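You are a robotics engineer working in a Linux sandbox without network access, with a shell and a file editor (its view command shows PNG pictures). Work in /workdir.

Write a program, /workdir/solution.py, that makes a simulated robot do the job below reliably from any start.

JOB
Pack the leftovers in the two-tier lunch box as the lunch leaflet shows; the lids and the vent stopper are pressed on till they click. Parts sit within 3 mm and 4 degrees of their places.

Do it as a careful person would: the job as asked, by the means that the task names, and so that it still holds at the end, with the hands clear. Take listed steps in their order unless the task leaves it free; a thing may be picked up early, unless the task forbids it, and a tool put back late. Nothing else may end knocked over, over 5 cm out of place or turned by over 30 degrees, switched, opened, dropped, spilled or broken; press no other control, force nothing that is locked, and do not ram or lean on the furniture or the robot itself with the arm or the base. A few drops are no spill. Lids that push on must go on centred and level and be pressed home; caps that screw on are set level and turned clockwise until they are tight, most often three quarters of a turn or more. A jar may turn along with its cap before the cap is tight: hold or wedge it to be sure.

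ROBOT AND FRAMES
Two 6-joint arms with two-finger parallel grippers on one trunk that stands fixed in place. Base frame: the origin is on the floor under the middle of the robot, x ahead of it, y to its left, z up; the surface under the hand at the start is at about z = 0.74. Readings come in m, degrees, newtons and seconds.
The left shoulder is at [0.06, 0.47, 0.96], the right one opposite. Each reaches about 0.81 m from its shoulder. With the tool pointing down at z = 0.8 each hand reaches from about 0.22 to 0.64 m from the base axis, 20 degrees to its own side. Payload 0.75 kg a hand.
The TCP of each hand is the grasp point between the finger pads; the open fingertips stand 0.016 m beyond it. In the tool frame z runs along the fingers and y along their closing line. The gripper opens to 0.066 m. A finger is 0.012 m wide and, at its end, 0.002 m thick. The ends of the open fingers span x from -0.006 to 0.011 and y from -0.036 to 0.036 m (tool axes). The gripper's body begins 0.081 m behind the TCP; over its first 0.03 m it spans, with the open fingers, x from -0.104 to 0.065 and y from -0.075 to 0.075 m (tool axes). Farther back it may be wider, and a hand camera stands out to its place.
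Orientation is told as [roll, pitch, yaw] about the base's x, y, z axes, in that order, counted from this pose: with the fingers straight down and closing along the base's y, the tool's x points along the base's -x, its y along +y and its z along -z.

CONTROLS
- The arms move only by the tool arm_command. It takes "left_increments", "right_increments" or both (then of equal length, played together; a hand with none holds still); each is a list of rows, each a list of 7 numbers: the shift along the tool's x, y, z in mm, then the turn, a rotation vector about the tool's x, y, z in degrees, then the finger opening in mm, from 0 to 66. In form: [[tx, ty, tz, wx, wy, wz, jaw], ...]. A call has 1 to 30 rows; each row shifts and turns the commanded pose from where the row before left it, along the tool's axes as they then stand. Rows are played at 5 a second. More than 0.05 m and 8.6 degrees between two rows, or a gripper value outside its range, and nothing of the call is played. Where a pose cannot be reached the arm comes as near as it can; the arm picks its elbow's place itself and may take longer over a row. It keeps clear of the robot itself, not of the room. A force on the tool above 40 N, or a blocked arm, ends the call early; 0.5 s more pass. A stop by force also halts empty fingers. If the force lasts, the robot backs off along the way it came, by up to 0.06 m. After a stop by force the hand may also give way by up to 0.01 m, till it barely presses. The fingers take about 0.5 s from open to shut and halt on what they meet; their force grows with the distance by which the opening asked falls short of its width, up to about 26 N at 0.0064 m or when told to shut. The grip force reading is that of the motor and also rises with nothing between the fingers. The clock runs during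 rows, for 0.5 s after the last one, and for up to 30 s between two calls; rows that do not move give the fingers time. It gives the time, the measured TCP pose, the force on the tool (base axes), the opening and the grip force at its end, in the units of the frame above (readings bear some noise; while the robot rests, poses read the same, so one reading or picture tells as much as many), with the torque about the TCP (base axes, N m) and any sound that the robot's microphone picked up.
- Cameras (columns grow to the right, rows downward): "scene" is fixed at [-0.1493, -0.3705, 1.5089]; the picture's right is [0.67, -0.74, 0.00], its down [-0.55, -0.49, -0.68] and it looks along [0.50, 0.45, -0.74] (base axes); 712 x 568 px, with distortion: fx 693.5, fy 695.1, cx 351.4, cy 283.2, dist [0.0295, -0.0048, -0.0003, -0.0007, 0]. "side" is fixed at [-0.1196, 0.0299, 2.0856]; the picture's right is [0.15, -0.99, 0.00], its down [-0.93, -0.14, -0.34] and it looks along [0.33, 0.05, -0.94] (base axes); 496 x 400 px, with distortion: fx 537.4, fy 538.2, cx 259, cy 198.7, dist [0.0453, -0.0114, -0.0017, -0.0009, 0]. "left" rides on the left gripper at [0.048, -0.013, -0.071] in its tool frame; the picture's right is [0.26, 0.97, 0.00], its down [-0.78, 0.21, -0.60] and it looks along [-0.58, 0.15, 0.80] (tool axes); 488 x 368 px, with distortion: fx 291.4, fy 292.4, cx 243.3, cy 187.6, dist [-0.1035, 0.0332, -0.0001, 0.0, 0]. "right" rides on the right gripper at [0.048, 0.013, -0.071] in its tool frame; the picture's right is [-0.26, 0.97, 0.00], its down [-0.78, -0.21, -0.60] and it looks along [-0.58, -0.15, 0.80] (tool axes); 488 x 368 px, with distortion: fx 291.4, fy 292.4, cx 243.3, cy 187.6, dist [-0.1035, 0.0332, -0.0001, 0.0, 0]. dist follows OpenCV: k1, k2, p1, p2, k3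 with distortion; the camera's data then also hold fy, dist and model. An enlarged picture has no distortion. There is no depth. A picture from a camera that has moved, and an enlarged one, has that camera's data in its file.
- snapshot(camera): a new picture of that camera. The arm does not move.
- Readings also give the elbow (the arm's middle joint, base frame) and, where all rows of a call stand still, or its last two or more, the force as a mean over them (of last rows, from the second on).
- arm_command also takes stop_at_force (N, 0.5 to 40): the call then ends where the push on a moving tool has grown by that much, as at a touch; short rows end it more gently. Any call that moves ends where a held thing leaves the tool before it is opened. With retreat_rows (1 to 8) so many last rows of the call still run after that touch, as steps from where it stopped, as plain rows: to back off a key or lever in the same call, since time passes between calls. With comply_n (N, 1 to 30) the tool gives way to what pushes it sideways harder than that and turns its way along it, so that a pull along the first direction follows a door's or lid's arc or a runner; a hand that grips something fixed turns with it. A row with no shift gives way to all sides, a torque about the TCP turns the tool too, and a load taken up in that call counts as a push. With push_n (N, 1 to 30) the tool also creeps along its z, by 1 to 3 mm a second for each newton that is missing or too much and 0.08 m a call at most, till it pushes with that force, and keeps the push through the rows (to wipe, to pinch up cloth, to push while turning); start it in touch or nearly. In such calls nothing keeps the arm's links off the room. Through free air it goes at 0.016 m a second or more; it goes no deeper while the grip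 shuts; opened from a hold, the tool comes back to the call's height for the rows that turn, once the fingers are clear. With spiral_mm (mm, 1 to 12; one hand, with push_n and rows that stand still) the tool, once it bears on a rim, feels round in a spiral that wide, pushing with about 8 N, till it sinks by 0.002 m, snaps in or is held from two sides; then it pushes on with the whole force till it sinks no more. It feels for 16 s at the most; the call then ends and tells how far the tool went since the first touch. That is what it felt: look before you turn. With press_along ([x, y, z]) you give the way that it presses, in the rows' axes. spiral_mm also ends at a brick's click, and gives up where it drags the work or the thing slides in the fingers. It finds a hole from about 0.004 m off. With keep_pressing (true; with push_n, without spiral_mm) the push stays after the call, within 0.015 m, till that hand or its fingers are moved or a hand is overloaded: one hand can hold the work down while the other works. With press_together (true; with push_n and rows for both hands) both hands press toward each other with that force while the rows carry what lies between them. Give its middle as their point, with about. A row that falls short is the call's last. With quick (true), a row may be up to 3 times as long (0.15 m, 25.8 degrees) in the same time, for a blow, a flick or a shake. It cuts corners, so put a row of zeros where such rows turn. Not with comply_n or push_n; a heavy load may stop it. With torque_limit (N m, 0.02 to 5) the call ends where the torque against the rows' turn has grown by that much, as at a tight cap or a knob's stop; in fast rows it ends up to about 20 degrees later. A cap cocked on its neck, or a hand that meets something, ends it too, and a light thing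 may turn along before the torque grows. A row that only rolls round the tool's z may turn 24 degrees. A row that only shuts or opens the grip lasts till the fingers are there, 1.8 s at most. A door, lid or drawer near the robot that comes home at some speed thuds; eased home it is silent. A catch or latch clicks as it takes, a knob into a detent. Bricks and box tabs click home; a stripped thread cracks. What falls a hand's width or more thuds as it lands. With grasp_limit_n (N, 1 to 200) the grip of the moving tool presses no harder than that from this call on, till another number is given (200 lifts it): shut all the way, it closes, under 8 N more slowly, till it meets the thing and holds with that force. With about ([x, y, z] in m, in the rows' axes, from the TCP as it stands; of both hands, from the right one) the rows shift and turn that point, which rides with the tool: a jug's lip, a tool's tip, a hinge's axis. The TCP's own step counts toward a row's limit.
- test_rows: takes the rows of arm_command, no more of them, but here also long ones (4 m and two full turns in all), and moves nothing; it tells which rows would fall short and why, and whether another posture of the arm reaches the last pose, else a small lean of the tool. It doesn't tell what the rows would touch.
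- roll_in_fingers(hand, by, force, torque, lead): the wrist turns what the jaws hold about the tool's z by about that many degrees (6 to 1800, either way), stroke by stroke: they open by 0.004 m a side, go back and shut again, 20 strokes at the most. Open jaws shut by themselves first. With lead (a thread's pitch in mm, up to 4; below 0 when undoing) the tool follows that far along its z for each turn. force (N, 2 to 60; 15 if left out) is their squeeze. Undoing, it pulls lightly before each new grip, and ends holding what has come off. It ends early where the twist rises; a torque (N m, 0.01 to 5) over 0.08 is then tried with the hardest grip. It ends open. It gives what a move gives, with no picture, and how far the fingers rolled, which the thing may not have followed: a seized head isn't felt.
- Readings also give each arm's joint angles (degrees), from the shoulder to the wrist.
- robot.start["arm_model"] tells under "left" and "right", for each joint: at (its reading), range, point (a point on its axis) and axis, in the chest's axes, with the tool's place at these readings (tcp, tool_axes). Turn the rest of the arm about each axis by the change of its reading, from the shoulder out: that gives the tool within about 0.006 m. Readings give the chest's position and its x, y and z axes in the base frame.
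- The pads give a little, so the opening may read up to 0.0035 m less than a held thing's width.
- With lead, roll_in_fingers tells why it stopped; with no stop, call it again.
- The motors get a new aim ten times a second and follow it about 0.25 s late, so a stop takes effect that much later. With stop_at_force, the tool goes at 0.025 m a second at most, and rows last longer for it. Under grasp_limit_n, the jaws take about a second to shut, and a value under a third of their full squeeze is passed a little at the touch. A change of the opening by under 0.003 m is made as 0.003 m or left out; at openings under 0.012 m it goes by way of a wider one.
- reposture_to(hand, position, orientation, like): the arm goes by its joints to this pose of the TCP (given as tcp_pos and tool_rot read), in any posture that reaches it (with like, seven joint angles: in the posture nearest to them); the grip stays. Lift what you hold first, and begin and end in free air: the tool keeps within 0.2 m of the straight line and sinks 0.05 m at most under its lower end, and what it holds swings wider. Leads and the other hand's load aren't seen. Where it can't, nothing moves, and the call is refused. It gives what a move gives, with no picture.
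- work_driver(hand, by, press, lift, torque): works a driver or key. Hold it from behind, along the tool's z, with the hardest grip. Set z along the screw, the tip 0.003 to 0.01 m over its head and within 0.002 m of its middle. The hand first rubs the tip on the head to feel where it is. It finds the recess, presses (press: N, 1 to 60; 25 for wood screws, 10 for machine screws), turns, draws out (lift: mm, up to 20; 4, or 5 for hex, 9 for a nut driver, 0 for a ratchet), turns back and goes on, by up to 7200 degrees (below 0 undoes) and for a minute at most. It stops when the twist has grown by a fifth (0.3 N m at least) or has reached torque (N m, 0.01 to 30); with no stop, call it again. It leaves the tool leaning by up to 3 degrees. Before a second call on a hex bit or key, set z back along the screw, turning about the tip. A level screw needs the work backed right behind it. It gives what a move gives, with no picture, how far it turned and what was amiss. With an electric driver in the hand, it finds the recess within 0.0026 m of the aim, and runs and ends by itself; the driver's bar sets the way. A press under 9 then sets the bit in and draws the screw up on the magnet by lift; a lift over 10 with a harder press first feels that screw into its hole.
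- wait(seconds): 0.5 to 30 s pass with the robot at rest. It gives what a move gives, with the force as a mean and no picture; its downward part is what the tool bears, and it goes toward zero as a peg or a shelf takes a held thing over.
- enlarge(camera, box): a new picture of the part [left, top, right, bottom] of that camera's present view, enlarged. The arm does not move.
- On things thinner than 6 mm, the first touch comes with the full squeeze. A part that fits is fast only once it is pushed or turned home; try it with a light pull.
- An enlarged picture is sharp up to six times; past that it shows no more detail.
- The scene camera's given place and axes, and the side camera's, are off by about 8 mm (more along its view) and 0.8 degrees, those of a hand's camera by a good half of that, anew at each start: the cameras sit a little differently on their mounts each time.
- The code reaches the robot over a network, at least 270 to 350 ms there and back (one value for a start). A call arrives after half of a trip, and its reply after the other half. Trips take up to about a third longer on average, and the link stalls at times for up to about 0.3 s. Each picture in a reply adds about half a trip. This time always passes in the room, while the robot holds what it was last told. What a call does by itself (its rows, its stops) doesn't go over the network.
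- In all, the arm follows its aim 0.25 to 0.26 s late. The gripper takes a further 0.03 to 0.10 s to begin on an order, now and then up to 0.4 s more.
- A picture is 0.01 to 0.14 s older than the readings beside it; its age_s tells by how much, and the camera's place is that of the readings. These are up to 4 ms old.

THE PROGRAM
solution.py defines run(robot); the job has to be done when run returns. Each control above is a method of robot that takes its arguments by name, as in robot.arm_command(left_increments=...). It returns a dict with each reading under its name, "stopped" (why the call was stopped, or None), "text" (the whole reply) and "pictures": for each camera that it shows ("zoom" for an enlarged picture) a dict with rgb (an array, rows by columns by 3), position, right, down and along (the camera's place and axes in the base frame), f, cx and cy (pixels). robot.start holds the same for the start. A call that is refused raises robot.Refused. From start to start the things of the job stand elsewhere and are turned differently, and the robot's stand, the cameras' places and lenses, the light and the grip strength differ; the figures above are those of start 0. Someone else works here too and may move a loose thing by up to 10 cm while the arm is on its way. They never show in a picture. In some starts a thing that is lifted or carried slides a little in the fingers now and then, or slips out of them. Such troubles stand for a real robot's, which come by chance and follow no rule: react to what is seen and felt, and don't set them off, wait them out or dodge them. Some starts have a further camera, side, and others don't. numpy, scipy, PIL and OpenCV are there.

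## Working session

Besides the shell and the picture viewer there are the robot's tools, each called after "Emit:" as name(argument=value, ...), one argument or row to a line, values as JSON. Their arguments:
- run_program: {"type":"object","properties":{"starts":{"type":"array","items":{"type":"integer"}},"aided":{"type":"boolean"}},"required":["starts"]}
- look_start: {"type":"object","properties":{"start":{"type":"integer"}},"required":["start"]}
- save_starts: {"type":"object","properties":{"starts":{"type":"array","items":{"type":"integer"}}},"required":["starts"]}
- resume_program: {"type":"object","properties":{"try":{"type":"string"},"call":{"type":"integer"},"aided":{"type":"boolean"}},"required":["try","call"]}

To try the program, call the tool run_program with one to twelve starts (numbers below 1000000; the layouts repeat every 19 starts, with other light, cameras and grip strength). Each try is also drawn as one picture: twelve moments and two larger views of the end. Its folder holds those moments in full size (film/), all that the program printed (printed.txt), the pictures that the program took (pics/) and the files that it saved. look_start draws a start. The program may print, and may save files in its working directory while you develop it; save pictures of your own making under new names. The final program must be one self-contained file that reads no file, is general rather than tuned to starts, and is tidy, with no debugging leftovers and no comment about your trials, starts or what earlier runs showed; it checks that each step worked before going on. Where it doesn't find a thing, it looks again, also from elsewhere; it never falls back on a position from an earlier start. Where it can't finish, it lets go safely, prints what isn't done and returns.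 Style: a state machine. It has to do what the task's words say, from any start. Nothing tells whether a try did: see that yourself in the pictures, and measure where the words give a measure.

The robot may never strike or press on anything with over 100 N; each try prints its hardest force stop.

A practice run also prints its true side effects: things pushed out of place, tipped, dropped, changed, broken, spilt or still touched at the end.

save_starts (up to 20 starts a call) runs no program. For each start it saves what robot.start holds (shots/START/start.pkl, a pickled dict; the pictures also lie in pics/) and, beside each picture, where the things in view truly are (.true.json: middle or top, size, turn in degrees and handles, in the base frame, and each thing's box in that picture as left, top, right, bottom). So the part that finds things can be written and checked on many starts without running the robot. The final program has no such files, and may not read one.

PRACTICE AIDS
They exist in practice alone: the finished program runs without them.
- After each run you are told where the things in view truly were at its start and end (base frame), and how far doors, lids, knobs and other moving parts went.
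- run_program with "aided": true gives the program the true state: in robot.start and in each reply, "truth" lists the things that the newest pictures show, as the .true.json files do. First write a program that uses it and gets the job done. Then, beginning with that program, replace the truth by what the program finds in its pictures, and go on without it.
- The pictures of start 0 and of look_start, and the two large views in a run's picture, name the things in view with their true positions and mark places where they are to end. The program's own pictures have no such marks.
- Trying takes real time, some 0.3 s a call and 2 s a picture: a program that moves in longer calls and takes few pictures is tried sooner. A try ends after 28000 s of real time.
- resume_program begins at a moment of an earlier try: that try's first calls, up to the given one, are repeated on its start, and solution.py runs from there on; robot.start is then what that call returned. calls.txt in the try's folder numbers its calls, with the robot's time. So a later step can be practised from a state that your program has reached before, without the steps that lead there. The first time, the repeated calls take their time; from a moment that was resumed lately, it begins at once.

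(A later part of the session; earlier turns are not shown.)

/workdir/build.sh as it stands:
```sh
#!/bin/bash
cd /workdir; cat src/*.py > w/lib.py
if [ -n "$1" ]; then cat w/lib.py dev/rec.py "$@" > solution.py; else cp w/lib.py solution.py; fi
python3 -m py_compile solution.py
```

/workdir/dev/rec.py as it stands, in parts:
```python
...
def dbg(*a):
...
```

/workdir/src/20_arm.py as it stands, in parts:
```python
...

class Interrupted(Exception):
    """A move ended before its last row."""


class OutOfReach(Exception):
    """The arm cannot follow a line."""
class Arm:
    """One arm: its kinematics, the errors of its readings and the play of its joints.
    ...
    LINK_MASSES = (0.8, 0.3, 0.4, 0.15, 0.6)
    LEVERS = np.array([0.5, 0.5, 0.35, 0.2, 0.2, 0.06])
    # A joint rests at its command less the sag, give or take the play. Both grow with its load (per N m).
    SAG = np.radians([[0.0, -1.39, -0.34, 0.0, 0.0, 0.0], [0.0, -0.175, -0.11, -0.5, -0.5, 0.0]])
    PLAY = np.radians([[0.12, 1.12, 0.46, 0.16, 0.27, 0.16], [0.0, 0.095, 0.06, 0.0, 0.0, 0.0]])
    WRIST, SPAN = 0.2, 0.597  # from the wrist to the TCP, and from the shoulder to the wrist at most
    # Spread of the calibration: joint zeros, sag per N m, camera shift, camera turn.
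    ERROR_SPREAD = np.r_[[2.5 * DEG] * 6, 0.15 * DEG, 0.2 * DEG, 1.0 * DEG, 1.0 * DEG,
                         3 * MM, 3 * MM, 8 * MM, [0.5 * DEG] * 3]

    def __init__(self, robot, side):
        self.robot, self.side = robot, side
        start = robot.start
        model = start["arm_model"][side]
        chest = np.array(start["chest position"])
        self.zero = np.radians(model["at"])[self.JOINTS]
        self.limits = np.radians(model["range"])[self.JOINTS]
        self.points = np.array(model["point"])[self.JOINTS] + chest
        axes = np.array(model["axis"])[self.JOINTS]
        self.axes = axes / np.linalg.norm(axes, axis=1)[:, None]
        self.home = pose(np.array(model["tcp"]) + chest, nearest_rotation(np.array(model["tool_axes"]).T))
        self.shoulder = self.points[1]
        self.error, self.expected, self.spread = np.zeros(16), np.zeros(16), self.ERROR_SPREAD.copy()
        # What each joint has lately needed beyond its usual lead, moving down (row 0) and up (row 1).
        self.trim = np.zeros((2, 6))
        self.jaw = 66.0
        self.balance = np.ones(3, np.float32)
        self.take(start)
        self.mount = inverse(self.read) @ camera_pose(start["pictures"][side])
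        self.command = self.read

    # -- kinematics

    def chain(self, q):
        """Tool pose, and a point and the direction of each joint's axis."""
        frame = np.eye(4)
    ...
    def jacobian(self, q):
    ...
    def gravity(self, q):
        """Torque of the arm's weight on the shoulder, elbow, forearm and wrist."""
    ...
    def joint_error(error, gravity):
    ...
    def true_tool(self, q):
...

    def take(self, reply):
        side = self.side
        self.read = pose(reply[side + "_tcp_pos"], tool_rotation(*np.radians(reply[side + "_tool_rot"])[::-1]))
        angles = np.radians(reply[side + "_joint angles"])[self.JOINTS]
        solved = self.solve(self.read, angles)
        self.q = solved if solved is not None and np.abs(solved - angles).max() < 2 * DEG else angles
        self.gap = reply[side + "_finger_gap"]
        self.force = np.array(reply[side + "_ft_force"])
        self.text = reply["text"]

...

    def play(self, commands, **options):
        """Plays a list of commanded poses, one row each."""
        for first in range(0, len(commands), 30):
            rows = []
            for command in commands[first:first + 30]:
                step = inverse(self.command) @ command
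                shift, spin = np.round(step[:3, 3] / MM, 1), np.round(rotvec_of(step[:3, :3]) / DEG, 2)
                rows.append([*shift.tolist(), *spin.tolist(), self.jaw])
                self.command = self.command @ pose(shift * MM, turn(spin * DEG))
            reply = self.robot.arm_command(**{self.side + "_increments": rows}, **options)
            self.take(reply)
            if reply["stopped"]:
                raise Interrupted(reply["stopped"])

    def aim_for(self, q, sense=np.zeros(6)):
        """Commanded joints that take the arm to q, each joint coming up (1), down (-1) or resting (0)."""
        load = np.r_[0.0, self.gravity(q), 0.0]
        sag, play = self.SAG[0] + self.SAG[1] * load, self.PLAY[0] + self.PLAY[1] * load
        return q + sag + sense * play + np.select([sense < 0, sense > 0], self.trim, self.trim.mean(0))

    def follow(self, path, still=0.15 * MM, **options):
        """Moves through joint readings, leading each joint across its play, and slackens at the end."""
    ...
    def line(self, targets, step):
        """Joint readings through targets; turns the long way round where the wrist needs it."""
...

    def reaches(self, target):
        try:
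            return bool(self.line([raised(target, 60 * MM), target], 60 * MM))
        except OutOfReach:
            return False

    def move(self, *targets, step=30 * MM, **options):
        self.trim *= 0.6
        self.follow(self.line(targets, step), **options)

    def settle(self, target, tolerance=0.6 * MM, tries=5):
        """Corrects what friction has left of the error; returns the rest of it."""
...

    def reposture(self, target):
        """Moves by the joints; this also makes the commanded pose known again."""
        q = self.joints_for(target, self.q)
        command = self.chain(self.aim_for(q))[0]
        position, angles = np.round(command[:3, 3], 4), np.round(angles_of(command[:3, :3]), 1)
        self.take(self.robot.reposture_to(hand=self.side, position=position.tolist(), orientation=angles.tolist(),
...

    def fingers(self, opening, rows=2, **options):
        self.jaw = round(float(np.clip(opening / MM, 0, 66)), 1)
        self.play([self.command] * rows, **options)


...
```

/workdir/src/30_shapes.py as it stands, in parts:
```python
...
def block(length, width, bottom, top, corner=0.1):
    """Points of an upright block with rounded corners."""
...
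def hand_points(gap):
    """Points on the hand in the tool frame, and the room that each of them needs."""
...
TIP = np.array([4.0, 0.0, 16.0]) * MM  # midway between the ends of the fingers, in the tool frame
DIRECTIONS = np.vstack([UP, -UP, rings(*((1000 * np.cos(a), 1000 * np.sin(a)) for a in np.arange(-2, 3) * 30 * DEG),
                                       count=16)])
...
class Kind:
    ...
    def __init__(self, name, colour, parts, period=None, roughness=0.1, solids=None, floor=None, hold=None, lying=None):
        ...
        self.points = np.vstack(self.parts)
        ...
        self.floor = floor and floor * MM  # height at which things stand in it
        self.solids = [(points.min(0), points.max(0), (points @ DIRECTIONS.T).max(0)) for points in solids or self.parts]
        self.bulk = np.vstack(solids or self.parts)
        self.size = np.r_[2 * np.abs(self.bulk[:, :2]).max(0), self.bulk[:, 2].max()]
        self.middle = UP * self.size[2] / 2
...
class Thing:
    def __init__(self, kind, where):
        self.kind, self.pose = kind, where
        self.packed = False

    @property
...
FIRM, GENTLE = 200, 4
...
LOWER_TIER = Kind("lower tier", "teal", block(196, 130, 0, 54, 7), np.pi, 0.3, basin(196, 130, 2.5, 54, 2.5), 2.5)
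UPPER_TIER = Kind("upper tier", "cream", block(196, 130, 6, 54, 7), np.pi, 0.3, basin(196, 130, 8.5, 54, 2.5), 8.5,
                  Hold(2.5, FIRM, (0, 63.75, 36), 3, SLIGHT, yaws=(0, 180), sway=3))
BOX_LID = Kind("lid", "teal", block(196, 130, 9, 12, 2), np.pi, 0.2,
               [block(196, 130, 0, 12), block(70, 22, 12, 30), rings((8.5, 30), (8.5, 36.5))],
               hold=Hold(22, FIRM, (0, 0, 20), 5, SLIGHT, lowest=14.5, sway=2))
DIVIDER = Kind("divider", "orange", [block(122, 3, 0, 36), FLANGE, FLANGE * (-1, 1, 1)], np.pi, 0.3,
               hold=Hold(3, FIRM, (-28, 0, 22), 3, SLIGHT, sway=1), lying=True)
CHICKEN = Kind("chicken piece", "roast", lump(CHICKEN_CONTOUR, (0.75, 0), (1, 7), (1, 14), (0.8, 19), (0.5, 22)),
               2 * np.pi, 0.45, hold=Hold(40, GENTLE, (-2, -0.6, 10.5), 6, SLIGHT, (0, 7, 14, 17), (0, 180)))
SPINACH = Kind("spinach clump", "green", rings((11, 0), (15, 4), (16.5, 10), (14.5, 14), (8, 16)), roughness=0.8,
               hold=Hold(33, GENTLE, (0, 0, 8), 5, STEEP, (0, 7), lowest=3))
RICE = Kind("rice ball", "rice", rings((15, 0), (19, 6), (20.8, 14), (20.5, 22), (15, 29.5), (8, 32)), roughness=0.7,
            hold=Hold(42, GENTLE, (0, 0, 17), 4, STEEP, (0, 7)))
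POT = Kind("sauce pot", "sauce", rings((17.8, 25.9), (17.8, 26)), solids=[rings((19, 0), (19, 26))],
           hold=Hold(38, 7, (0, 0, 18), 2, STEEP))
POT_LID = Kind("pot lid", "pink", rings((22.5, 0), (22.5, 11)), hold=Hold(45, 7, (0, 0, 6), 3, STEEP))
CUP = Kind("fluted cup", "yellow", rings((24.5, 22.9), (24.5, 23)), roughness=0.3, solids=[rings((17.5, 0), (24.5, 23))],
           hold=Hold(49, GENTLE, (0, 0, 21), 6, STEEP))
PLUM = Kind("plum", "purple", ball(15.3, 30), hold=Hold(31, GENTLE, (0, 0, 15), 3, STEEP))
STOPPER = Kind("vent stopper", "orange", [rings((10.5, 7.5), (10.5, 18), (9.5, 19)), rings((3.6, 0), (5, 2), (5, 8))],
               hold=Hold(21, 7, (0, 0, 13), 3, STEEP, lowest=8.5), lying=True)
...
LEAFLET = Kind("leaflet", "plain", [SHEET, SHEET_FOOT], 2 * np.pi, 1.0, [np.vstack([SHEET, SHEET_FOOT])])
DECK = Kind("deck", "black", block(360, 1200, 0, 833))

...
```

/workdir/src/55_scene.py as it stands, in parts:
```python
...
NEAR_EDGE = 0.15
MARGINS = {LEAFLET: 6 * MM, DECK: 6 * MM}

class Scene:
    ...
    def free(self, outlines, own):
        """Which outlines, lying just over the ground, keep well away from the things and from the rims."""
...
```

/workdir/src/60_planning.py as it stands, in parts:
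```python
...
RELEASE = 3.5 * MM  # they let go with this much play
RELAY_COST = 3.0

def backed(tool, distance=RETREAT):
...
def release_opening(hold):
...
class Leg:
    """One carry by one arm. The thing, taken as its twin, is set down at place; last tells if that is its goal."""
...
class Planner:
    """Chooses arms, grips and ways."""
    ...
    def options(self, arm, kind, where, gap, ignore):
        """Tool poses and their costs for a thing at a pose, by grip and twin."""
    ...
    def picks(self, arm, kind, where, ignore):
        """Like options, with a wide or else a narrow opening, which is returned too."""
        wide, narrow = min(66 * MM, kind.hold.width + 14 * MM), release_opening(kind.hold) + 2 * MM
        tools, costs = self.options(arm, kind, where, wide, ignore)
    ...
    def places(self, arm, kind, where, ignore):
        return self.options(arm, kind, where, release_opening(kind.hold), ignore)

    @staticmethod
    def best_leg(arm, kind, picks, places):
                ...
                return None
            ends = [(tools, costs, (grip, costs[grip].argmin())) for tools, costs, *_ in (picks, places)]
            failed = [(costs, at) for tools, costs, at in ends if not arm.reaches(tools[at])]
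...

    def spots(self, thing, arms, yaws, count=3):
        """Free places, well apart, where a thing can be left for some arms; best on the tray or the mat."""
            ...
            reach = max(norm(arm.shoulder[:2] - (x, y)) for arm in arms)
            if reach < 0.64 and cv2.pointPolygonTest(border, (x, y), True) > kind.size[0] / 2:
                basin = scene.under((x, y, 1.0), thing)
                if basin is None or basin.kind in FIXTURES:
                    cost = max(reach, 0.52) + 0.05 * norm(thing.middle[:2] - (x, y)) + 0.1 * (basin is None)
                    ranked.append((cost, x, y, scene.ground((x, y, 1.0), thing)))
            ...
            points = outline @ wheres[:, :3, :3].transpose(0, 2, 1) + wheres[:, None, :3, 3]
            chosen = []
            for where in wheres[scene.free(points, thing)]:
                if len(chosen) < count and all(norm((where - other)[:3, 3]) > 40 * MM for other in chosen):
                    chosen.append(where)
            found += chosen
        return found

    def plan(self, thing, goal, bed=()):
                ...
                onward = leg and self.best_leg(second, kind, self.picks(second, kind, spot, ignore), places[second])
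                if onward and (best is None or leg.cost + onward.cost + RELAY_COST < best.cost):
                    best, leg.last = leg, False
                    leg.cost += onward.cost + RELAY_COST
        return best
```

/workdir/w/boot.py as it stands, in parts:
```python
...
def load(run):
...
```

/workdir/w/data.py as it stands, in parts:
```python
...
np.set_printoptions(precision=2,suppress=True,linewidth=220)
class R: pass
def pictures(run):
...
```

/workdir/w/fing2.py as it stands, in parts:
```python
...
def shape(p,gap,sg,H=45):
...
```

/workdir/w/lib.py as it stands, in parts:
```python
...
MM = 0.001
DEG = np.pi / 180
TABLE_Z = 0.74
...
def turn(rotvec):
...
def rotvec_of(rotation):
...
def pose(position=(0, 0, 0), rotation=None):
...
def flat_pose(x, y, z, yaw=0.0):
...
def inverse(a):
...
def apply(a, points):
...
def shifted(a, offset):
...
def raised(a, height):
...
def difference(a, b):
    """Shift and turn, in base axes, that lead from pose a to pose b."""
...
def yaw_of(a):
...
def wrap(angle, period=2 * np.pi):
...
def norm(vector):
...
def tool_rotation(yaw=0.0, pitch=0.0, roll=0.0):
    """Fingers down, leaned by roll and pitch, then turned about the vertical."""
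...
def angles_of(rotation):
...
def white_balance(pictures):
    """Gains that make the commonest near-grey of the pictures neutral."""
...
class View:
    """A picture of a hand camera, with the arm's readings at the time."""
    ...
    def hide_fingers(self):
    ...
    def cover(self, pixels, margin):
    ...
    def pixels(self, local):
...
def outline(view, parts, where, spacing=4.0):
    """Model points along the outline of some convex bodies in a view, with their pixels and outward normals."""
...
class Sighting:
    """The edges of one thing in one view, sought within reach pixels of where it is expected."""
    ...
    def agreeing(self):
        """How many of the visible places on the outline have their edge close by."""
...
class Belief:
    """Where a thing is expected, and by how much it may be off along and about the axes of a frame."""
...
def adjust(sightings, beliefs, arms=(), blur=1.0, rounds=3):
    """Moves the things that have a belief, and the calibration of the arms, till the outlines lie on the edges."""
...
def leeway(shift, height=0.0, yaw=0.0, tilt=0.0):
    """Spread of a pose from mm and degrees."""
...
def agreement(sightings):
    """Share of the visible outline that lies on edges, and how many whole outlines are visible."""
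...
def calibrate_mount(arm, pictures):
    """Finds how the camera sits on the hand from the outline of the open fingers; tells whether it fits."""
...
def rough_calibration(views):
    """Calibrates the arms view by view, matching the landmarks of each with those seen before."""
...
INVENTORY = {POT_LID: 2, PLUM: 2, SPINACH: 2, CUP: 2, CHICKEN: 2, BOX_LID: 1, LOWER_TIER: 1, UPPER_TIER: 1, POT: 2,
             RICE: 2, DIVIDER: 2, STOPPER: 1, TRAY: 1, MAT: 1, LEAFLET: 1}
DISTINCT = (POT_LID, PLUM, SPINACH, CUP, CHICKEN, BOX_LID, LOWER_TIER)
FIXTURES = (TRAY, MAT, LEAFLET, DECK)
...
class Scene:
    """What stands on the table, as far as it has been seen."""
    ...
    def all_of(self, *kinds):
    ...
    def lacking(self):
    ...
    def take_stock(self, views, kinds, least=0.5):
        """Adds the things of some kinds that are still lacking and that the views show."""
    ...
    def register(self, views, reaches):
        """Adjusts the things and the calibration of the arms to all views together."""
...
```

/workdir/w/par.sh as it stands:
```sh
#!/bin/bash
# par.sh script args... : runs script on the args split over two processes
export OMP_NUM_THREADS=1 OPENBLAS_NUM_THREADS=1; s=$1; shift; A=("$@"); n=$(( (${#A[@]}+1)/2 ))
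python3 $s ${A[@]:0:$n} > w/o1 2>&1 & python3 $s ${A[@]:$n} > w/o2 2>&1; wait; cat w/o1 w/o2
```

View /workdir/w/a.png

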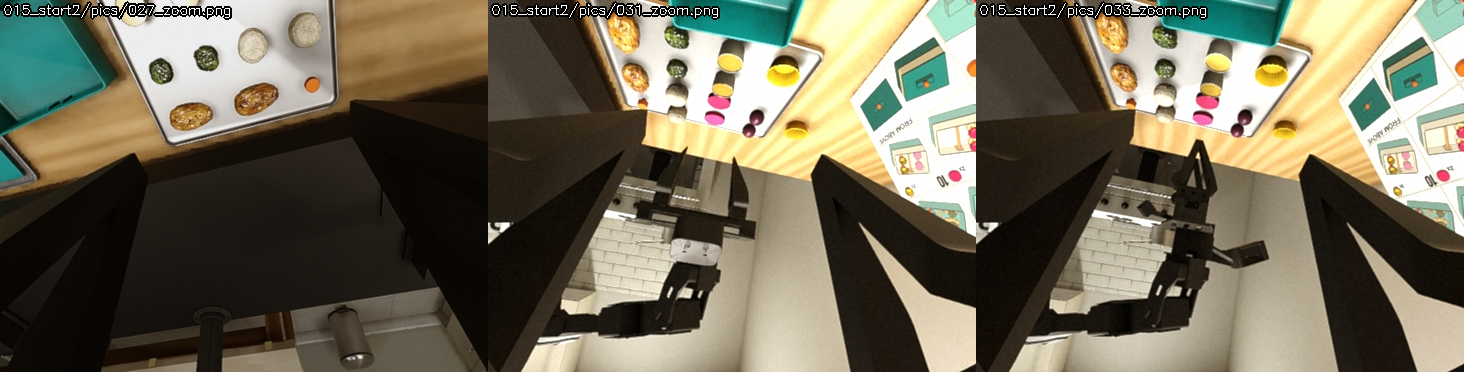

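```bash
cd /workdir; python3 - <<'E'
import pickle
st,log=pickle.load(open('runs/015_start2/log.pkl','rb'))
print([l[2] for l in log if l[0]=='test_rows'][0].keys())
print([l[2]['text'] for l in log if l[0]=='arm_command'][0])
E
python3 - <<'E'
p='/workdir/src/30_shapes.py'; s=open(p).read()
s=s.replace("block(360, 1200, 0, 833)","block(344, 1200, 0, 833)")
s=s.replace("(0, 7, 14, 17), (0, 180))","(0, 7, 14, 17, 24), (0, 180))")
open(p,'w').write(s)
p='/workdir/src/55_scene.py'; s=open(p).read()
s=s.replace("MARGINS = {LEAFLET: 6 * MM, DECK: 6 * MM}","MARGINS = {LEAFLET: 6 * MM}")
open(p,'w').write(s)
p='/workdir/src/20_arm.py'; s=open(p).read()
a=s.index('    def play('); b=s.index('    def aim_for(')
s=s[:a]+'''    def rows_to(self, commands, jaw):
        """Rows that lead through commanded poses, and the pose in which they end."""
        rows, last = [], self.command
        for command in commands:
            step = inverse(last) @ command
            shift, spin = np.round(step[:3, 3] / MM, 1), np.round(rotvec_of(step[:3, :3]) / DEG, 2)
            rows.append([*shift.tolist(), *spin.tolist(), round(float(np.clip(jaw / MM, 0, 66)), 1)])
            last = last @ pose(shift * MM, turn(spin * DEG))
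        return {self.side + "_increments": rows}, last

    def play(self, commands, **options):
        """Plays a list of commanded poses, one row each."""
        for first in range(0, len(commands), 30):
            rows, self.command = self.rows_to(commands[first:first + 30], self.jaw)
            reply = self.robot.arm_command(**rows, **options)
            self.take(reply)
            if reply["stopped"]:
                raise Interrupted(reply["stopped"])

'''+s[b:]
s=s.replace("self.jaw = 66.0","self.jaw = WIDE_OPEN")
s=s.replace("self.jaw = round(float(np.clip(opening / MM, 0, 66)), 1)","self.jaw = opening")
s=s.replace('''class Interrupted''','''WIDE_OPEN = 66 * MM


class Interrupted''',1)
a=s.index('    def reaches('); b=s.index('    def move(')
s=s[:a]+'''    def reaches(self, target, opening):
        """Whether the arm can come down to a pose, also by the robot's own word where its body is near."""
        try:
            path = self.line([raised(target, 80 * MM), target], 60 * MM)
        except OutOfReach:
            return False
        if target[0, 3] > 0.31:
            return True
        path = path[::-(len(path) // 8 + 1)][::-1]
        rows, _ = self.rows_to([self.chain(self.aim_for(q))[0] for q in path], opening)
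        return f"{len(path)} (row" not in self.robot.test_rows(**rows)["text"]

'''+s[b:]
open(p,'w').write(s)
p='/workdir/src/60_planning.py'; s=open(p).read()
s=s.replace("min(66 * MM, kind.hold.width + 14 * MM)","min(WIDE_OPEN, kind.hold.width + 14 * MM)")
s=s.replace('''        return self.options(arm, kind, where, release_opening(kind.hold), ignore)
''','''        opening = release_opening(kind.hold)
        tools, costs = self.options(arm, kind, where, opening, ignore)
        return tools, costs, np.full(costs.shape, opening)
''')
a=s.index('            ends = [(tools'); b=s.index('    def spots(')
s=s[:a]+'''            pick, place = (grip, picks[1][grip].argmin()), (grip, places[1][grip].argmin())
            if not arm.reaches(picks[0][pick], picks[2][pick]):
                picks[1][pick] = np.inf
            elif not arm.reaches(places[0][place], places[2][place]):
                places[1][place] = np.inf
            else:
                return Leg(arm, kind.twins[pick[1]], kind.hold.grips[grip], picks[2][pick],
                           places[0][place] @ inverse(kind.hold.grips[grip]), totals[grip])

'''+s[b:]
s=s.replace('''            if reach < 0.64 and''','''            if reach < 0.68 and''')
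s=s.replace('''                if onward and (best is None or leg.cost + onward.cost + RELAY_COST < best.cost):
                    best, leg.last = leg, False
                    leg.cost += onward.cost + RELAY_COST
''','''                if onward:
                    leg.cost += onward.cost + RELAY_COST + BARE_TABLE_COST * (spot[2, 3] < TABLE_Z + MM)
                    leg.last = False
                    best = min(filter(None, (best, leg)), key=lambda option: option.cost)
''')
s=s.replace("RELAY_COST = 3.0","RELAY_COST, BARE_TABLE_COST = 3.0, 3.0")
s=s.replace('''            chosen = []
            for where in wheres[scene.free(points, thing)]:
                if len(chosen) < count and all(norm((where - other)[:3, 3]) > 40 * MM for other in chosen):
                    chosen.append(where)
            found += chosen
''','''            wheres = wheres[scene.free(points, thing)]
            bare = wheres[:, 2, 3] < TABLE_Z + MM
            for group in (wheres[~bare], wheres[bare]):
                for _ in range(count):
                    found += list(group[:1])
                    group = group[np.linalg.norm((group - group[:1])[:, :2, 3], axis=1) > 40 * MM]
''')
s=s.replace("count=3):","count=2):").replace(" + 0.1 * (basin is None)","")
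open(p,'w').write(s)
E
sed -i 's/^class R: pass/class R:\n    def test_rows(s,**k): return {"text":"ok"}/' w/data.py
./build.sh; w/par.sh w/t18.py runs/013_start{0,2,4,7,9,11,12,16,18,3}
```

```text
dict_keys(['stopped', 'text', 'right hand would fall short', 'truth'])
time_s: 5.0
left_tcp_pos: [0.2834, 0.4996, 1.1188]
left_tool_rot: [-0.1, 10.0, -0.2]
left_ft_force: [5.0, -0.1, 1.7]
left_moment: [0.01, -0.16, -0.02]
left_finger_gap: 0.066
left_gripper_force: 0.1
left_joint angles: [-6.6, -17.9, 0.0, 98.0, -1.1, 109.9, -7.1]
left_elbow: [0.0248, 0.4661, 1.2641]
right_tcp_pos: [0.3315, -0.1984, 0.9263]
right_tool_rot: [0.8, -0.7, 0.0]
right_ft_force: [1.9, 1.6, 0.2]
right_moment: [-0.08, 0.1, -0.03]
right_finger_gap: 0.066
right_gripper_force: 0.1
right_joint angles: [45.0, 9.0, 0.0, 104.8, 0.1, 65.2, 44.9]
right_elbow: [0.1351, -0.395, 1.2469]
right joints allow a turn about the tool's z of: [130.0, -220.0]
chest position: [0.0001, 0.0, 0.9599]
chest axes: [[1.0, 0.0, 0.0], [0.0, 1.0, 0.0], [0.0, 0.0, 1.0]]
start0 box [0.37 0.13] -92 60s divid:l0/0° chick:r7/14°>l2/17° chick:r6/14°>l2/17° spina:l0/7° spina:l2/21° rice :r3/0°>l0/0°r4 rice :r3/0°>l0/7° upper:l0/0° divid:l0/0° sauce:r3/0°>l0/0° sauce:r3/0°>l0/0° pot l:r3/0°>l0/0° pot l:r3/0°>l0/0° flute:r4/10°>l0/0°r4 flute:r5/10°>l0/0°r4 plum:r3/0°>l0/0° plum:r3/0°>l0/0° lid:l0/0° vent :r3/0°>l0/0°
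start2 box [0.36 0.08] -84 38s divid:l0/0° chick:l8/24°>l1/17° chick:r7/17°>l2/17° spina:l1/12° spina:r4/0°>l1/12° rice :r3/12°r4 rice :r1/0°r4 upper:l0/0° divid:l13/38°>l0/0° sauce:r4/0°>l1/10° sauce:r4/0°>l1/10° pot l:r4/0°>l1/10° pot l:r4/0°>l1/10° flute:r4/20° flute:r1/10°r3 plum:r2/10° plum:r1/10° lid:l0/0° vent :r4/20°
start4 box [0.33 0.09] -90 32s divid:l0/0° chick:r7/14°>l3/20° chick:r7/14°>l2/20° spina:l1/12° spina:r4/0°>l1/12° rice :r2/12°r4 rice :r1/0°r4 upper:l0/0° divid:l0/0° sauce:r4/0°>l1/0° sauce:r4/0°>l1/0° pot l:r4/0°>l1/10° pot l:r4/0°>l1/10° flute:r4/10°r3 flute:r4/20°r1 plum:r1/10° plum:r1/10° lid:l0/0° vent :r3/20°
start7 box [0.44 0.22] -94 30s divid:l0/0° chick:l3/14°r3 chick:l4/20° spina:l0/7° spina:l0/7° rice :l2/12° rice :r3/0°>l0/0°r4 upper:l0/0° divid:l0/0° sauce:l0/0° sauce:l2/10° pot l:r3/0°>l0/0° pot l:r3/0°>l0/0° flute:l5/20° flute:l5/28°r3 plum:r4/10°>l0/0° plum:r3/0°>l0/0° lid:l0/0° vent :r3/0°>l0/0°
start9 box [0.39 0.11] 2 44s divid:l0/0° chick:l5/26° chick:r8/17°>l2/17° spina:l1/12° spina:r4/0°>l1/12° rice :r4/0°>l1/7° rice :r4/0°>l1/7° upper:l0/0° divid:l0/0° sauce:r2/20° sauce:r4/0°>l1/10° pot l:r2/20° pot l:r4/0°>l1/10° flute:r4/0°>l1/10°r3 flute:r5/0°>l1/10°r3 plum:r4/0°>l1/10° plum:r4/0°>l1/10° lid:l0/0° vent :r4/0°>l1/10°
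start11 box [0.47 0.08] -97 48s divid:l0/0° chick:l4/20° chick:r7/0°>l3/20° spina:l4/21° spina:r5/0°>l2/12° rice :r5/0°>l2/20° rice :r5/0°>l2/12°r3 upper:l0/0° divid:l0/0° sauce:r5/0°>l2/20° sauce:r5/0°>l2/20° pot l:r7/0°T>l1/10° pot l:r6/0°T>l0/0° flute:r6/10°>l2/20° flute:r8/20°>l3/10°r3 plum:r5/0°>l2/20° plum:r5/0°>l2/20°r4 lid:l1/10° vent :r5/0°>l2/20°
start12 box [0.39 0.01] -5 15s divid:l0/0° chick:r3/20° chick:r7/17°>r2/17° spina:r0/7° spina:r1/7° rice :r1/7° rice :r2/20° upper:l0/0° divid:l0/0° sauce:r0/0° sauce:r1/10° pot l:r0/0° pot l:r1/10° flute:r1/10°r3 flute:r3/20° plum:r1/10° plum:r3/20° lid:l1/10° vent :r2/10°
start16 box [0.43 0.17] 20 50s divid:l0/0° chick:l2/17° chick:r5/0°>l2/17° spina:l0/7° spina:l1/12° rice :r3/0°>l0/0°r4 rice :r3/0°>l0/0°r4 upper:l0/0° divid:l0/0° sauce:l1/10° sauce:l3/20° pot l:r3/0°>l0/0° pot l:r3/0°>l0/0° flute:r5/10°>l0/0°r4 flute:r7/28°>l0/0°r4 plum:r3/0°>l0/0° plum:r3/0°>l0/0° lid:l0/0° vent :r3/0°>l0/0°
start18 box [0.33 0.05] 5 18s divid:l0/0° chick:r4/20° chick:r5/0°>r2/17° spina:r0/7° spina:r1/12° rice :r1/12°r3 rice :r3/20° upper:l0/0° divid:l0/0° sauce:r0/0° sauce:r1/10° pot l:r0/0° pot l:r1/10°r4 flute:r2/10°r3 flute:r3/20° plum:r1/10° plum:r3/20° lid:l0/0° vent :r2/10°
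start3 box [0.41 0.14] -91 46s divid:l0/0° chick:l3/14°r3 chick:r5/0°>l2/17° spina:l1/7° spina:l3/21° rice :r3/0°>l0/7° rice :r3/0°>l0/7° upper:l0/0° divid:l0/0° sauce:l3/20° sauce:r3/0°>l0/0° pot l:r4/0°>l1/0° pot l:r4/0°>l1/0° flute:r7/20°>l1/0°r4 flute:r11/36°>l1/0°r4 plum:r3/0°>l0/0° plum:r3/0°>l0/0° lid:l0/0° vent :r3/0°>l0/0°
```

```bash
cd /workdir && python3 - <<'E'
p='/workdir/src/20_arm.py'; s=open(p).read()
s=s.replace('''                         3 * MM, 3 * MM, 8 * MM, [0.5 * DEG] * 3]
''','''                         3 * MM, 3 * MM, 8 * MM, [0.5 * DEG] * 3]
    LOCAL_SPREAD = np.r_[0.2, 0.2, 0.25, 0.35, 0.35, 0.35, np.zeros(10)] * DEG
''')
s=s.replace('''        self.command = self.read

''','''        self.command = self.read
        self.outward = np.sign(self.shoulder[1])
        self.surveyed, self.views = self.error, []
        self.load, self.held = None, None  # the thing in the fingers, and its pose in the tool frame

''')
s=s.replace('''    def take(self, reply):''','''    def start_afresh(self, error=None):
        """Begins a new series of views from close by, which refine the calibration for one posture."""
        self.error = self.expected = self.surveyed if error is None else error
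        self.spread, self.views = self.LOCAL_SPREAD, []

    def take(self, reply):''')
s=s.replace('''    def aim_for(self, q, sense=np.zeros(6)):
        """Commanded joints that take the arm to q, each joint coming up (1), down (-1) or resting (0)."""
        load = np.r_[0.0, self.gravity(q), 0.0]
''','''    def aim_for(self, q, sense=np.zeros(6), torque=0.0):
        """Commanded joints that take the arm to q, each joint coming up (1), down (-1) or resting (0)."""
        load = np.r_[0.0, self.gravity(q), 0.0] - torque
''')
s=s.replace('''    def reposture(self''','''    def push(self, q, forces):
        """Presses straight down from the posture q with one force after the other, by leading each joint."""
        levers = -self.jacobian(q)[1][2]
        self.play([self.chain(self.aim_for(q, np.tanh(levers / 0.03) * (force > 0), levers * force))[0]
                   for force in forces])

    def reposture(self''')
open(p,'w').write(s)

p='/workdir/src/60_planning.py'; s=open(p).read()
s+='''
    def hover(self, tool, gap, load=None):
        """The lowest pose straight above a tool pose from which on the hand and its load stay well clear."""
        heights = np.arange(0, 160, 4) * MM
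        room = self.room(np.array([raised(tool, height) for height in heights]), gap, load=load)
        return raised(tool, heights[room < 14 * MM].max(initial=-4 * MM) + 4 * MM)

    def way(self, arm, target):
        """Joint readings that take the hand and its load over all things to a pose."""
        load = apply(arm.held, arm.load.kind.bulk) if arm.load else None
        points = np.vstack([hand_points(WIDE_OPEN)[0], *([load] if arm.load else [])])
        skyline = max(thing.points[:, 2].max() for thing in self.scene.things if thing.kind not in FIXTURES)
        ways = []
        for inward, lift in product((0.0, 0.1, -0.08), (22 * MM, 60 * MM)):
            ends = [raised(end, max(0.0, skyline + lift - apply(end, points)[:, 2].min())) for end in (arm.tool, target)]
            corners = [ends[0], *(shifted(end, (-inward, 0, 0)) for end in ends if inward), ends[1]]
            try:
                rise, whole = len(arm.line(corners[:1], 35 * MM)), arm.line([*corners, target], 35 * MM)
                across = whole[max(0, rise - 2):len(arm.line(corners, 35 * MM))]
            except OutOfReach:
                continue
            room = self.room(np.array([arm.true_tool(q) for q in across]), WIDE_OPEN, load=load).min()
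            if room > 8 * MM:
                return whole
            ways.append((room, whole))
        room, whole = max(ways, key=lambda way: way[0], default=(-1.0, None))
        if room < 0:
            raise OutOfReach()
        return whole
'''
open(p,'w').write(s)

p='/workdir/src/30_shapes.py'; s=open(p).read()
s=s.replace('''        self.packed = False
''','''        self.packed = False
''')
open(p,'w').write(s)
E
cat > src/70_eyes.py <<'E'


# ---------------------------------------------------------------- looking from close by

BOX_PARTS = (LOWER_TIER, UPPER_TIER, BOX_LID)


class Eyes:
    """Takes pictures with the hand cameras and keeps the scene and the calibration true to them."""

    def __init__(self, robot, scene):
        self.robot, self.scene = robot, scene

    def picture(self, arm):
        height, width = self.robot.start["pictures"][arm.side]["rgb"].shape[:2]
        return self.robot.enlarge(camera=arm.side, box=[0, 0, width, height])["pictures"]["zoom"]

    def look(self, arm, unsure=None):
        """Adds a view to the arm's series. The thing unsure may be some millimetres off and is no landmark."""
        view = View(arm, self.picture(arm), self.scene.things)
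        view.hide_fingers()
        if arm.load:
            self.fit_load(view)
        arm.views.append(view)
        self.align(arm, unsure)

    def align(self, arm, unsure):
        things = [thing for thing in self.scene.things if thing.kind not in FIXTURES]
        beliefs = {thing: Belief(thing, leeway(5, 1, 6) if thing is unsure else leeway(0.7, 0.3, 0.7))
                   for thing in things if not (thing.packed and thing.kind in BOX_PARTS)}
        for reach in (14, 7, 4, 3):
            sightings = [Sighting(view, thing, reach) for view in arm.views for thing in things]
            sightings = [s for s in sightings if s.visible > 8 and len(s.points) > 0.35 * s.visible]
            things = list(dict.fromkeys(s.thing for s in sightings))
            adjust(sightings, {thing: beliefs[thing] for thing in things if thing in beliefs}, [arm],
                   max(1.0, reach / 3), 2)

    def fit_load(self, view):
        """Finds how the thing in the fingers sits, and hides it in the view. Returns the agreement."""
        arm, thing = view.arm, view.arm.load
        tool, sway = arm.true_tool(view.q), thing.kind.hold.sway
        thing.pose = tool @ arm.held
        spread = np.r_[1.2 * MM, 0.4 * MM, 2.5 * MM, sway, sway, DEG if thing.kind.period else 0.0]
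        view.things = ()
        result = fit(thing, [view], spread, (20, 10, 5, 4), tool @ pose(TIP / 2))
        view.things = self.scene.things
        arm.held = inverse(tool) @ thing.pose
        for part in thing.kind.bodies:
            local = apply(inverse(view.camera) @ thing.pose, part)
            view.cover(view.pixels(np.c_[local[:, :2], np.maximum(local[:, 2], 0.01)]), 3)
        return result

    @staticmethod
    def confirm(arm, thing, spread):
        """Fits a thing to the arm's views and tells whether they show it."""
        before = thing.pose
        quality, seen = fit(thing, arm.views, spread, (10, 5, 4))
        if quality < 0.5 or seen < 0.25:
            thing.pose = before
        return quality >= 0.5 and seen >= 0.25
E
cat > src/80_job.py <<'E'


# ---------------------------------------------------------------- the job

class Step:
    """One part of the leaflet: a kind of thing and its place in the box, in mm from the middle of the underside.

    The long side of the box runs along x, and row 1 is the one farther from the robot. A part that sits on
    another follows it by the share snug.
    """

    def __init__(self, kind, x, row, z, yaw=0, on=None, snug=0.0, clicks=False):
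        self.kind, self.x, self.row, self.z, self.yaw = kind, x * MM, row, z * MM, yaw * DEG
        self.on, self.snug, self.clicks = on, snug, clicks


ROWS = (1, -1)
STEPS = [
    Step(DIVIDER, 0, 0, 2.5, 90),
    *(Step(CHICKEN, -51, row, 2.5) for row in ROWS),
    *(Step(SPINACH, -51, row, 24.5, on=CHICKEN, snug=0.5) for row in ROWS),
    *(Step(RICE, 51, row, 2.5) for row in ROWS),
    Step(UPPER_TIER, 0, 0, 48),
    Step(DIVIDER, 0, 0, 56.5, 90),
    *(Step(POT, -51, row, 56.5) for row in ROWS),
    *(Step(POT_LID, -51, row, 73.5, on=POT, snug=1.0, clicks=True) for row in ROWS),
    *(Step(CUP, 51, row, 56.5) for row in ROWS),
    *(Step(PLUM, 51, row, 57.7, on=CUP, snug=0.5) for row in ROWS),
    Step(BOX_LID, 0, 0, 93, on=UPPER_TIER, snug=1.0, clicks=True),
    Step(STOPPER, 0, 0, 122, on=BOX_LID, snug=1.0, clicks=True),
]

# Tool poses from which the table is surveyed: x, y, z, yaw and pitch.
OUTLOOKS = {
    "right": [(0.38, -0.26, 1.06, 0, 20), (0.33, -0.12, 1.06, 0, 15), (0.30, -0.04, 0.98, 90, 10),
              (0.30, -0.08, 0.92, 30, 5), (0.38, -0.08, 0.97, -90, 10), (0.46, -0.20, 1.02, -165, 15),
              (0.46, -0.20, 0.96, -10, 5)],
    "left": [(0.33, 0.08, 1.04, -60, 15), (0.30, 0.03, 0.97, -90, 10), (0.34, 0.04, 0.92, -60, 0),
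             (0.34, 0.20, 1.06, 0, 15), (0.45, 0.20, 1.02, -165, 15), (0.38, 0.42, 1.06, 0, 20),
             (0.38, 0.26, 0.97, 90, 10), (0.42, 0.52, 0.96, -60, 10)],
}
HIGHER = 55 * MM  # from the last view of a thing up to the first one


def tool_pose(x, y, z, yaw, pitch):
    return pose((x, y, z), tool_rotation(yaw * DEG, pitch * DEG))


def parking(arm):
    return tool_pose(0.30, 0.42 * arm.outward, 1.0, -35 * arm.outward, 5)


class GiveUp(Exception):
    """The job cannot be taken further."""


class Job:
    """The state machine. Each state is a method that returns the next state."""

    def __init__(self, robot):
        self.robot, self.scene = robot, Scene()
        self.arms = [Arm(robot, "right"), Arm(robot, "left")]
        self.planner, self.eyes = Planner(self.scene, self.arms), Eyes(robot, self.scene)
        self.todo, self.box, self.far_row = list(STEPS), None, 1
        self.thing = self.leg = self.previewed = None
        self.whereabouts = {}

    def run(self):
        state = self.survey
        while state:
            state = state()

    # -- helpers

    @property
    def step(self):
        return self.todo[0]

    def base(self):
        """The packed thing that the present step's part sits on, or None."""
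        spot = apply(self.box.pose, (self.step.x, self.step.row * self.far_row * 31 * MM, 0))
        return min((thing for thing in self.scene.all_of(self.step.on) if thing.packed),
                   key=lambda thing: norm((thing.middle - spot)[:2]), default=None)

    def goal(self):
        step, base = self.step, self.base()
        goal = self.box.pose @ flat_pose(step.x, step.row * self.far_row * 31 * MM, step.z, step.yaw)
        return shifted(goal, step.snug * (base.pose - goal)[:3, 3] * (1, 1, 0)) if base else goal

    def destination(self):
        """Where the thing of the present leg is to stand."""
        return self.goal() @ self.leg.place if self.leg.last else self.leg.place

    def travel(self, arm, target):
        for other in self.arms:
            if other is not arm and norm((other.tool - parking(other))[:3, 3]) > 30 * MM:
                other.follow(self.planner.way(other, parking(other)))
        arm.follow(self.planner.way(arm, target))

    def withdraw(self, arm):
        """Takes the open fingers away from what they held, up to where they can open wide."""
        back = backed(arm.tool)
        arm.move(back, self.planner.hover(back, WIDE_OPEN, TIP[None]), step=9 * MM)
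        arm.fingers(WIDE_OPEN, 1)

    # -- states

    def survey(self):
        for arm in self.arms:
            arm.reposture(raised(parking(arm), 0.1))
        views = []
        for arm in self.arms:
            pictures = []
            for outlook in OUTLOOKS[arm.side]:
                arm.move(tool_pose(*outlook), step=45 * MM)
                pictures.append(self.eyes.picture(arm))
                views.append(View(arm, pictures[-1], self.scene.things))
            arm.move(raised(parking(arm), 0.05), step=45 * MM)
            arm.balance = white_balance(pictures)
            calibrate_mount(arm, pictures)
        for view in views:
            view.hide_fingers()
        rough_calibration(views)
        self.scene.take_stock(views, DISTINCT, 0.4)
        self.scene.register(views, (12, 8, 4))
        self.scene.take_stock(views, INVENTORY)
        self.scene.register(views, (5, 3, 3))
        for arm in self.arms:
            arm.surveyed = arm.error
        if self.scene.lacking():
            raise GiveUp("not found")
        self.box = self.scene.all_of(LOWER_TIER)[0]
        self.box.packed = True
        nearest = min((arm.shoulder - self.box.middle for arm in self.arms), key=norm)
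        if self.box.pose[:3, 0] @ nearest > 0:
            self.box.pose = self.box.pose @ flat_pose(0, 0, 0, np.pi)
        self.far_row = -np.sign(self.box.pose[:3, 1] @ nearest)
        return self.choose

    def choose(self):
        if not self.todo:
            return self.finish
        loose = [thing for thing in self.scene.all_of(self.step.kind) if not thing.packed]
        self.thing = min(loose, key=lambda thing: norm(thing.middle - self.goal()[:3, 3]))
        return self.plan

    def plan(self):
        for arm in self.arms:
            arm.start_afresh()
        bed = [self.base()] if self.step.on is CUP else []
        self.leg = self.planner.plan(self.thing, self.goal(), bed)
        if self.leg is None:
            raise GiveUp("no way")
        if not self.leg.last:
            return self.approach
        self.leg.place = inverse(self.goal()) @ self.leg.place
        return self.preview

    def preview(self):
        """Looks at the goal with the empty hand, in the posture in which the thing will be brought."""
        arm = self.leg.arm
        low = self.planner.hover(self.destination() @ self.leg.grip, WIDE_OPEN,
                                 apply(inverse(self.leg.grip), self.thing.kind.bulk))
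        self.travel(arm, raised(low, HIGHER))
        self.eyes.look(arm)
        arm.move(low)
        self.eyes.look(arm)
        self.previewed = arm.error
        return self.approach

    def approach(self):
        arm, thing = self.leg.arm, self.thing
        arm.start_afresh()
        for height in (HIGHER, 0.0):
            low = self.planner.hover(backed(thing.pose @ self.leg.twin @ self.leg.grip), WIDE_OPEN, TIP[None])
            self.travel(arm, raised(low, height)) if height else arm.move(low)
            self.eyes.look(arm, thing)
            if not self.eyes.confirm(arm, thing, leeway(3, 0.5, 4)):
                raise GiveUp("lost")
        return self.grasp

    def grasp(self):
        arm, thing, hold = self.leg.arm, self.thing, self.thing.kind.hold
        thing.pose = thing.pose @ self.leg.twin
        tool = thing.pose @ self.leg.grip
        arm.fingers(self.leg.opening, 1, grasp_limit_n=FIRM)
        arm.move(backed(tool), step=15 * MM)
        arm.settle(backed(tool), 1.2 * MM)
        arm.move(tool, step=8 * MM)
        arm.settle(tool, 0.7 * MM)
        arm.fingers(0.0, 2, grasp_limit_n=hold.squeeze)
        self.scene.things.remove(thing)
        arm.load, arm.held = thing, inverse(self.leg.grip)
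        arm.move(self.planner.hover(arm.tool, hold.width, apply(arm.held, thing.kind.bulk)), step=12 * MM)
        return self.carry

    def carry(self):
        arm = self.leg.arm
        arm.start_afresh(self.previewed if self.leg.last else None)
        for height in (HIGHER, 0.0):
            low = self.planner.hover(self.destination() @ inverse(arm.held), arm.gap, apply(arm.held, arm.load.kind.bulk))
            self.travel(arm, raised(low, height)) if height else arm.move(low)
            self.eyes.look(arm)
        return self.set_down

    def set_down(self):
        arm, thing = self.leg.arm, self.thing
        tool = self.destination() @ inverse(arm.held)
        entry = raised(self.planner.hover(tool, arm.gap, apply(arm.held, thing.kind.bulk)), -9 * MM)
        arm.move(entry, step=10 * MM)
        arm.settle(entry, 0.5 * MM)
        arm.move(raised(tool, 2 * MM), step=8 * MM)
        arm.settle(raised(tool, 2 * MM), 0.7 * MM, 3)
        arm.move(raised(tool, -0.7 * MM))
        return self.release

    def release(self):
        arm, thing = self.leg.arm, self.thing
        thing.pose = self.destination()
        arm.fingers(max(release_opening(thing.kind.hold), arm.gap + RELEASE), 2)
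        arm.load = None
        self.scene.things.append(thing)
        self.withdraw(arm)
        return self.check if self.leg.last else self.plan

    def check(self):
        arm, thing = self.leg.arm, self.thing
        arm.start_afresh(arm.error)
        self.eyes.look(arm, thing)
        arm.move(raised(arm.tool, HIGHER))
        self.eyes.look(arm, thing)
        self.eyes.confirm(arm, thing, leeway(3, 1.5, 4))
        thing.packed = True
        self.todo.pop(0)
        return self.choose

    def finish(self):
        for arm in self.arms:
            self.travel(arm, parking(arm))
E
python3 - <<'E'
p='/workdir/src/30_shapes.py'; s=open(p).read()
s=s.replace('''        self.solids = [(points.min(0), points.max(0), (points @ DIRECTIONS.T).max(0)) for points in solids or self.parts]
        self.bulk = np.vstack(solids or self.parts)
''','''        self.bodies = solids or self.parts  # convex bodies that make it up
        self.solids = [(points.min(0), points.max(0), (points @ DIRECTIONS.T).max(0)) for points in self.bodies]
        self.bulk = np.vstack(self.bodies)
''')
open(p,'w').write(s)
E
cat > dev/j.py <<'E'
import os, traceback
os.makedirs('ov',exist_ok=True)
KN={'lower lunch box tier':LOWER_TIER,'upper lunch box tier':UPPER_TIER,'divider':DIVIDER,'leftover chicken piece':CHICKEN,'leftover spinach clump':SPINACH,'rice ball':RICE,'sauce pot':POT,'fluted cup':CUP,'small plum':PLUM}
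def fmt(d): return '(%.1f %.1f %.1f|%.1f %.1f %.1f)'%(*(d[:3]*1e3),*(d[3:]/DEG))
def overlay(v,things,name,scale=1.5):
    im=(v.rgb[:,:,::-1]**.8*255).astype(np.uint8).copy()
    im=cv2.resize(im,None,fx=scale,fy=scale,interpolation=cv2.INTER_CUBIC)
    for t in things:
        if t.kind in (DECK,LEAFLET): continue
        for p in outline(v,t.kind.parts,t.pose,6)[1]:
            if abs(p).max()<2000: cv2.circle(im,tuple(int(round(x)) for x in ((p+.5)*scale-.5)*8),7,(0,0,255) if t is not v.arm.load else (255,0,0),-1,cv2.LINE_AA,3)
    cv2.putText(im,name,(3,14),0,.5,(0,0,0),3); cv2.putText(im,name,(3,14),0,.5,(255,255,255),1)
    cv2.imwrite('ov/%s.jpg'%name.split()[0],im,[1,88])
def wrapm(cls,name,after):
    old=getattr(cls,name); static=isinstance(cls.__dict__[name],staticmethod)
    def new(*a,**k):
        r=old(*a,**k); after(r,*a,**k); return r
    new.__name__=name
    setattr(cls,name,staticmethod(new) if static else new)
J=[None]
def after_look(r,eyes,arm,unsure=None):
    v=arm.views[-1]; n=eyes.robot.n
    overlay(v,eyes.scene.things+([arm.load] if arm.load else []),'%04d %s %s'%(n,J[0].state_name,J[0].thing.kind.name if J[0].thing else ''))
    d=difference(arm.chain(v.q+arm.joint_error(arm.surveyed,v.load))[0],arm.true_tool(v.q))
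    S=[(t,Sighting(v,t,4)) for t in eyes.scene.things if t.kind not in FIXTURES]
    dbg('  look',n,'cal',fmt(d),' '.join('%s:%d/%d'%(t.kind.name[:3],s.agreeing(),s.visible) for t,s in S if s.visible>12))
wrapm(Eyes,'look',after_look)
def after_load(r,eyes,view):
    a=view.arm; dbg('  load q%.2f seen%.2f'%r,fmt(difference(inverse(J[0].leg.grip),a.held)),'gap %.1f'%(a.gap*1e3))
wrapm(Eyes,'fit_load',after_load)
_fit=fit
def fit(thing,views,*a,**k):
    r=_fit(thing,views,*a,**k); fit.last=r; return r
wrapm(Eyes,'confirm',lambda r,arm,thing,*a: dbg('  confirm',thing.kind.name,r,'q%.2f seen%.2f'%fit.last,thing.pose[:3,3]*1e3))
wrapm(Arm,'settle',lambda r,arm,target,*a,**k: dbg('  settle',arm.robot.n,fmt(difference(target,arm.tool)),'F',arm.force))
def after_take(r,arm,reply):
    if reply.get('stopped'): dbg('  STOPPED',reply['stopped'])
    extra=[l for l in reply['text'].split('\n') if not l.startswith(('time_s','left_','right_','chest','left joints','right joints'))]
    if extra and J[0]: dbg('  TEXT',arm.robot.n,extra)
wrapm(Arm,'take',after_take)
def truth_rel(job):
    tr=job.robot.truth or []; t=job.thing
    for b in tr:
        if b['name']=='lower lunch box tier': job.true_box=b
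    b=getattr(job,'true_box',None)
    c=[u for u in tr if KN.get(u['name']) is t.kind]
    if not b or not c: return ''
    u=min(c,key=lambda u:norm(np.array(u['centre'])-t.middle)); B=flat_pose(*b['centre'][:2],TABLE_Z,b['yaw']*DEG)
    if B[:3,0]@job.box.pose[:3,0]<0: B=B@flat_pose(0,0,0,np.pi)
    return 'TRUE %s yaw %.0f tilt %s'%(apply(inverse(B),[*u['centre'][:2],u['foot_top_z'][0]])*1e3,wrap(u['yaw']*DEG-yaw_of(B),np.pi)/DEG,u['tilt'])
def drive(job,state,stop=None):
    while state:
        job.state_name=state.__name__; t0=_time.time(); c0=_time.process_time()
        dbg('>',state.__name__,job.step.kind.name if job.todo else '','call',job.robot.n,'t=%.0f'%(t0-job.robot.t0))
        if stop and stop(job): return
        nxt=state()
        if state.__name__=='plan' and job.leg: l=job.leg; tool=job.destination()@l.grip; dbg('  leg',l.arm.side,'last' if l.last else 'relay','cost %.1f'%l.cost,'pick',angles_of((job.thing.pose@l.twin@l.grip)[:3,:3]),'place',tool[:3,3],angles_of(tool[:3,:3]),'open %.0f'%(l.opening*1e3),'cpu %.1f'%(_time.process_time()-c0))
        if state.__name__=='grasp': dbg('  gap %.1f'%(job.leg.arm.gap*1e3),job.robot.log[-1][2][job.leg.arm.side+'_gripper_force'])
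        if state.__name__=='set_down': a=job.leg.arm; dbg('  down',fmt(difference(job.destination()@inverse(a.held),a.tool)),'F',a.force)
        if state.__name__=='check': r=inverse(job.box.pose)@job.thing.pose; dbg('  RESULT',job.thing.kind.name,r[:3,3]*1e3,'yaw %.1f'%(wrap(yaw_of(r),np.pi)/DEG),truth_rel(job))
        state=nxt
E
cat > dev/a1.py <<'E'
def exp(robot):
    job=J[0]=Job(robot); job.todo=job.todo[:8]
    drive(job,job.survey)
E
./build.sh dev/j.py dev/a1.py
```

```text
(no output)
```

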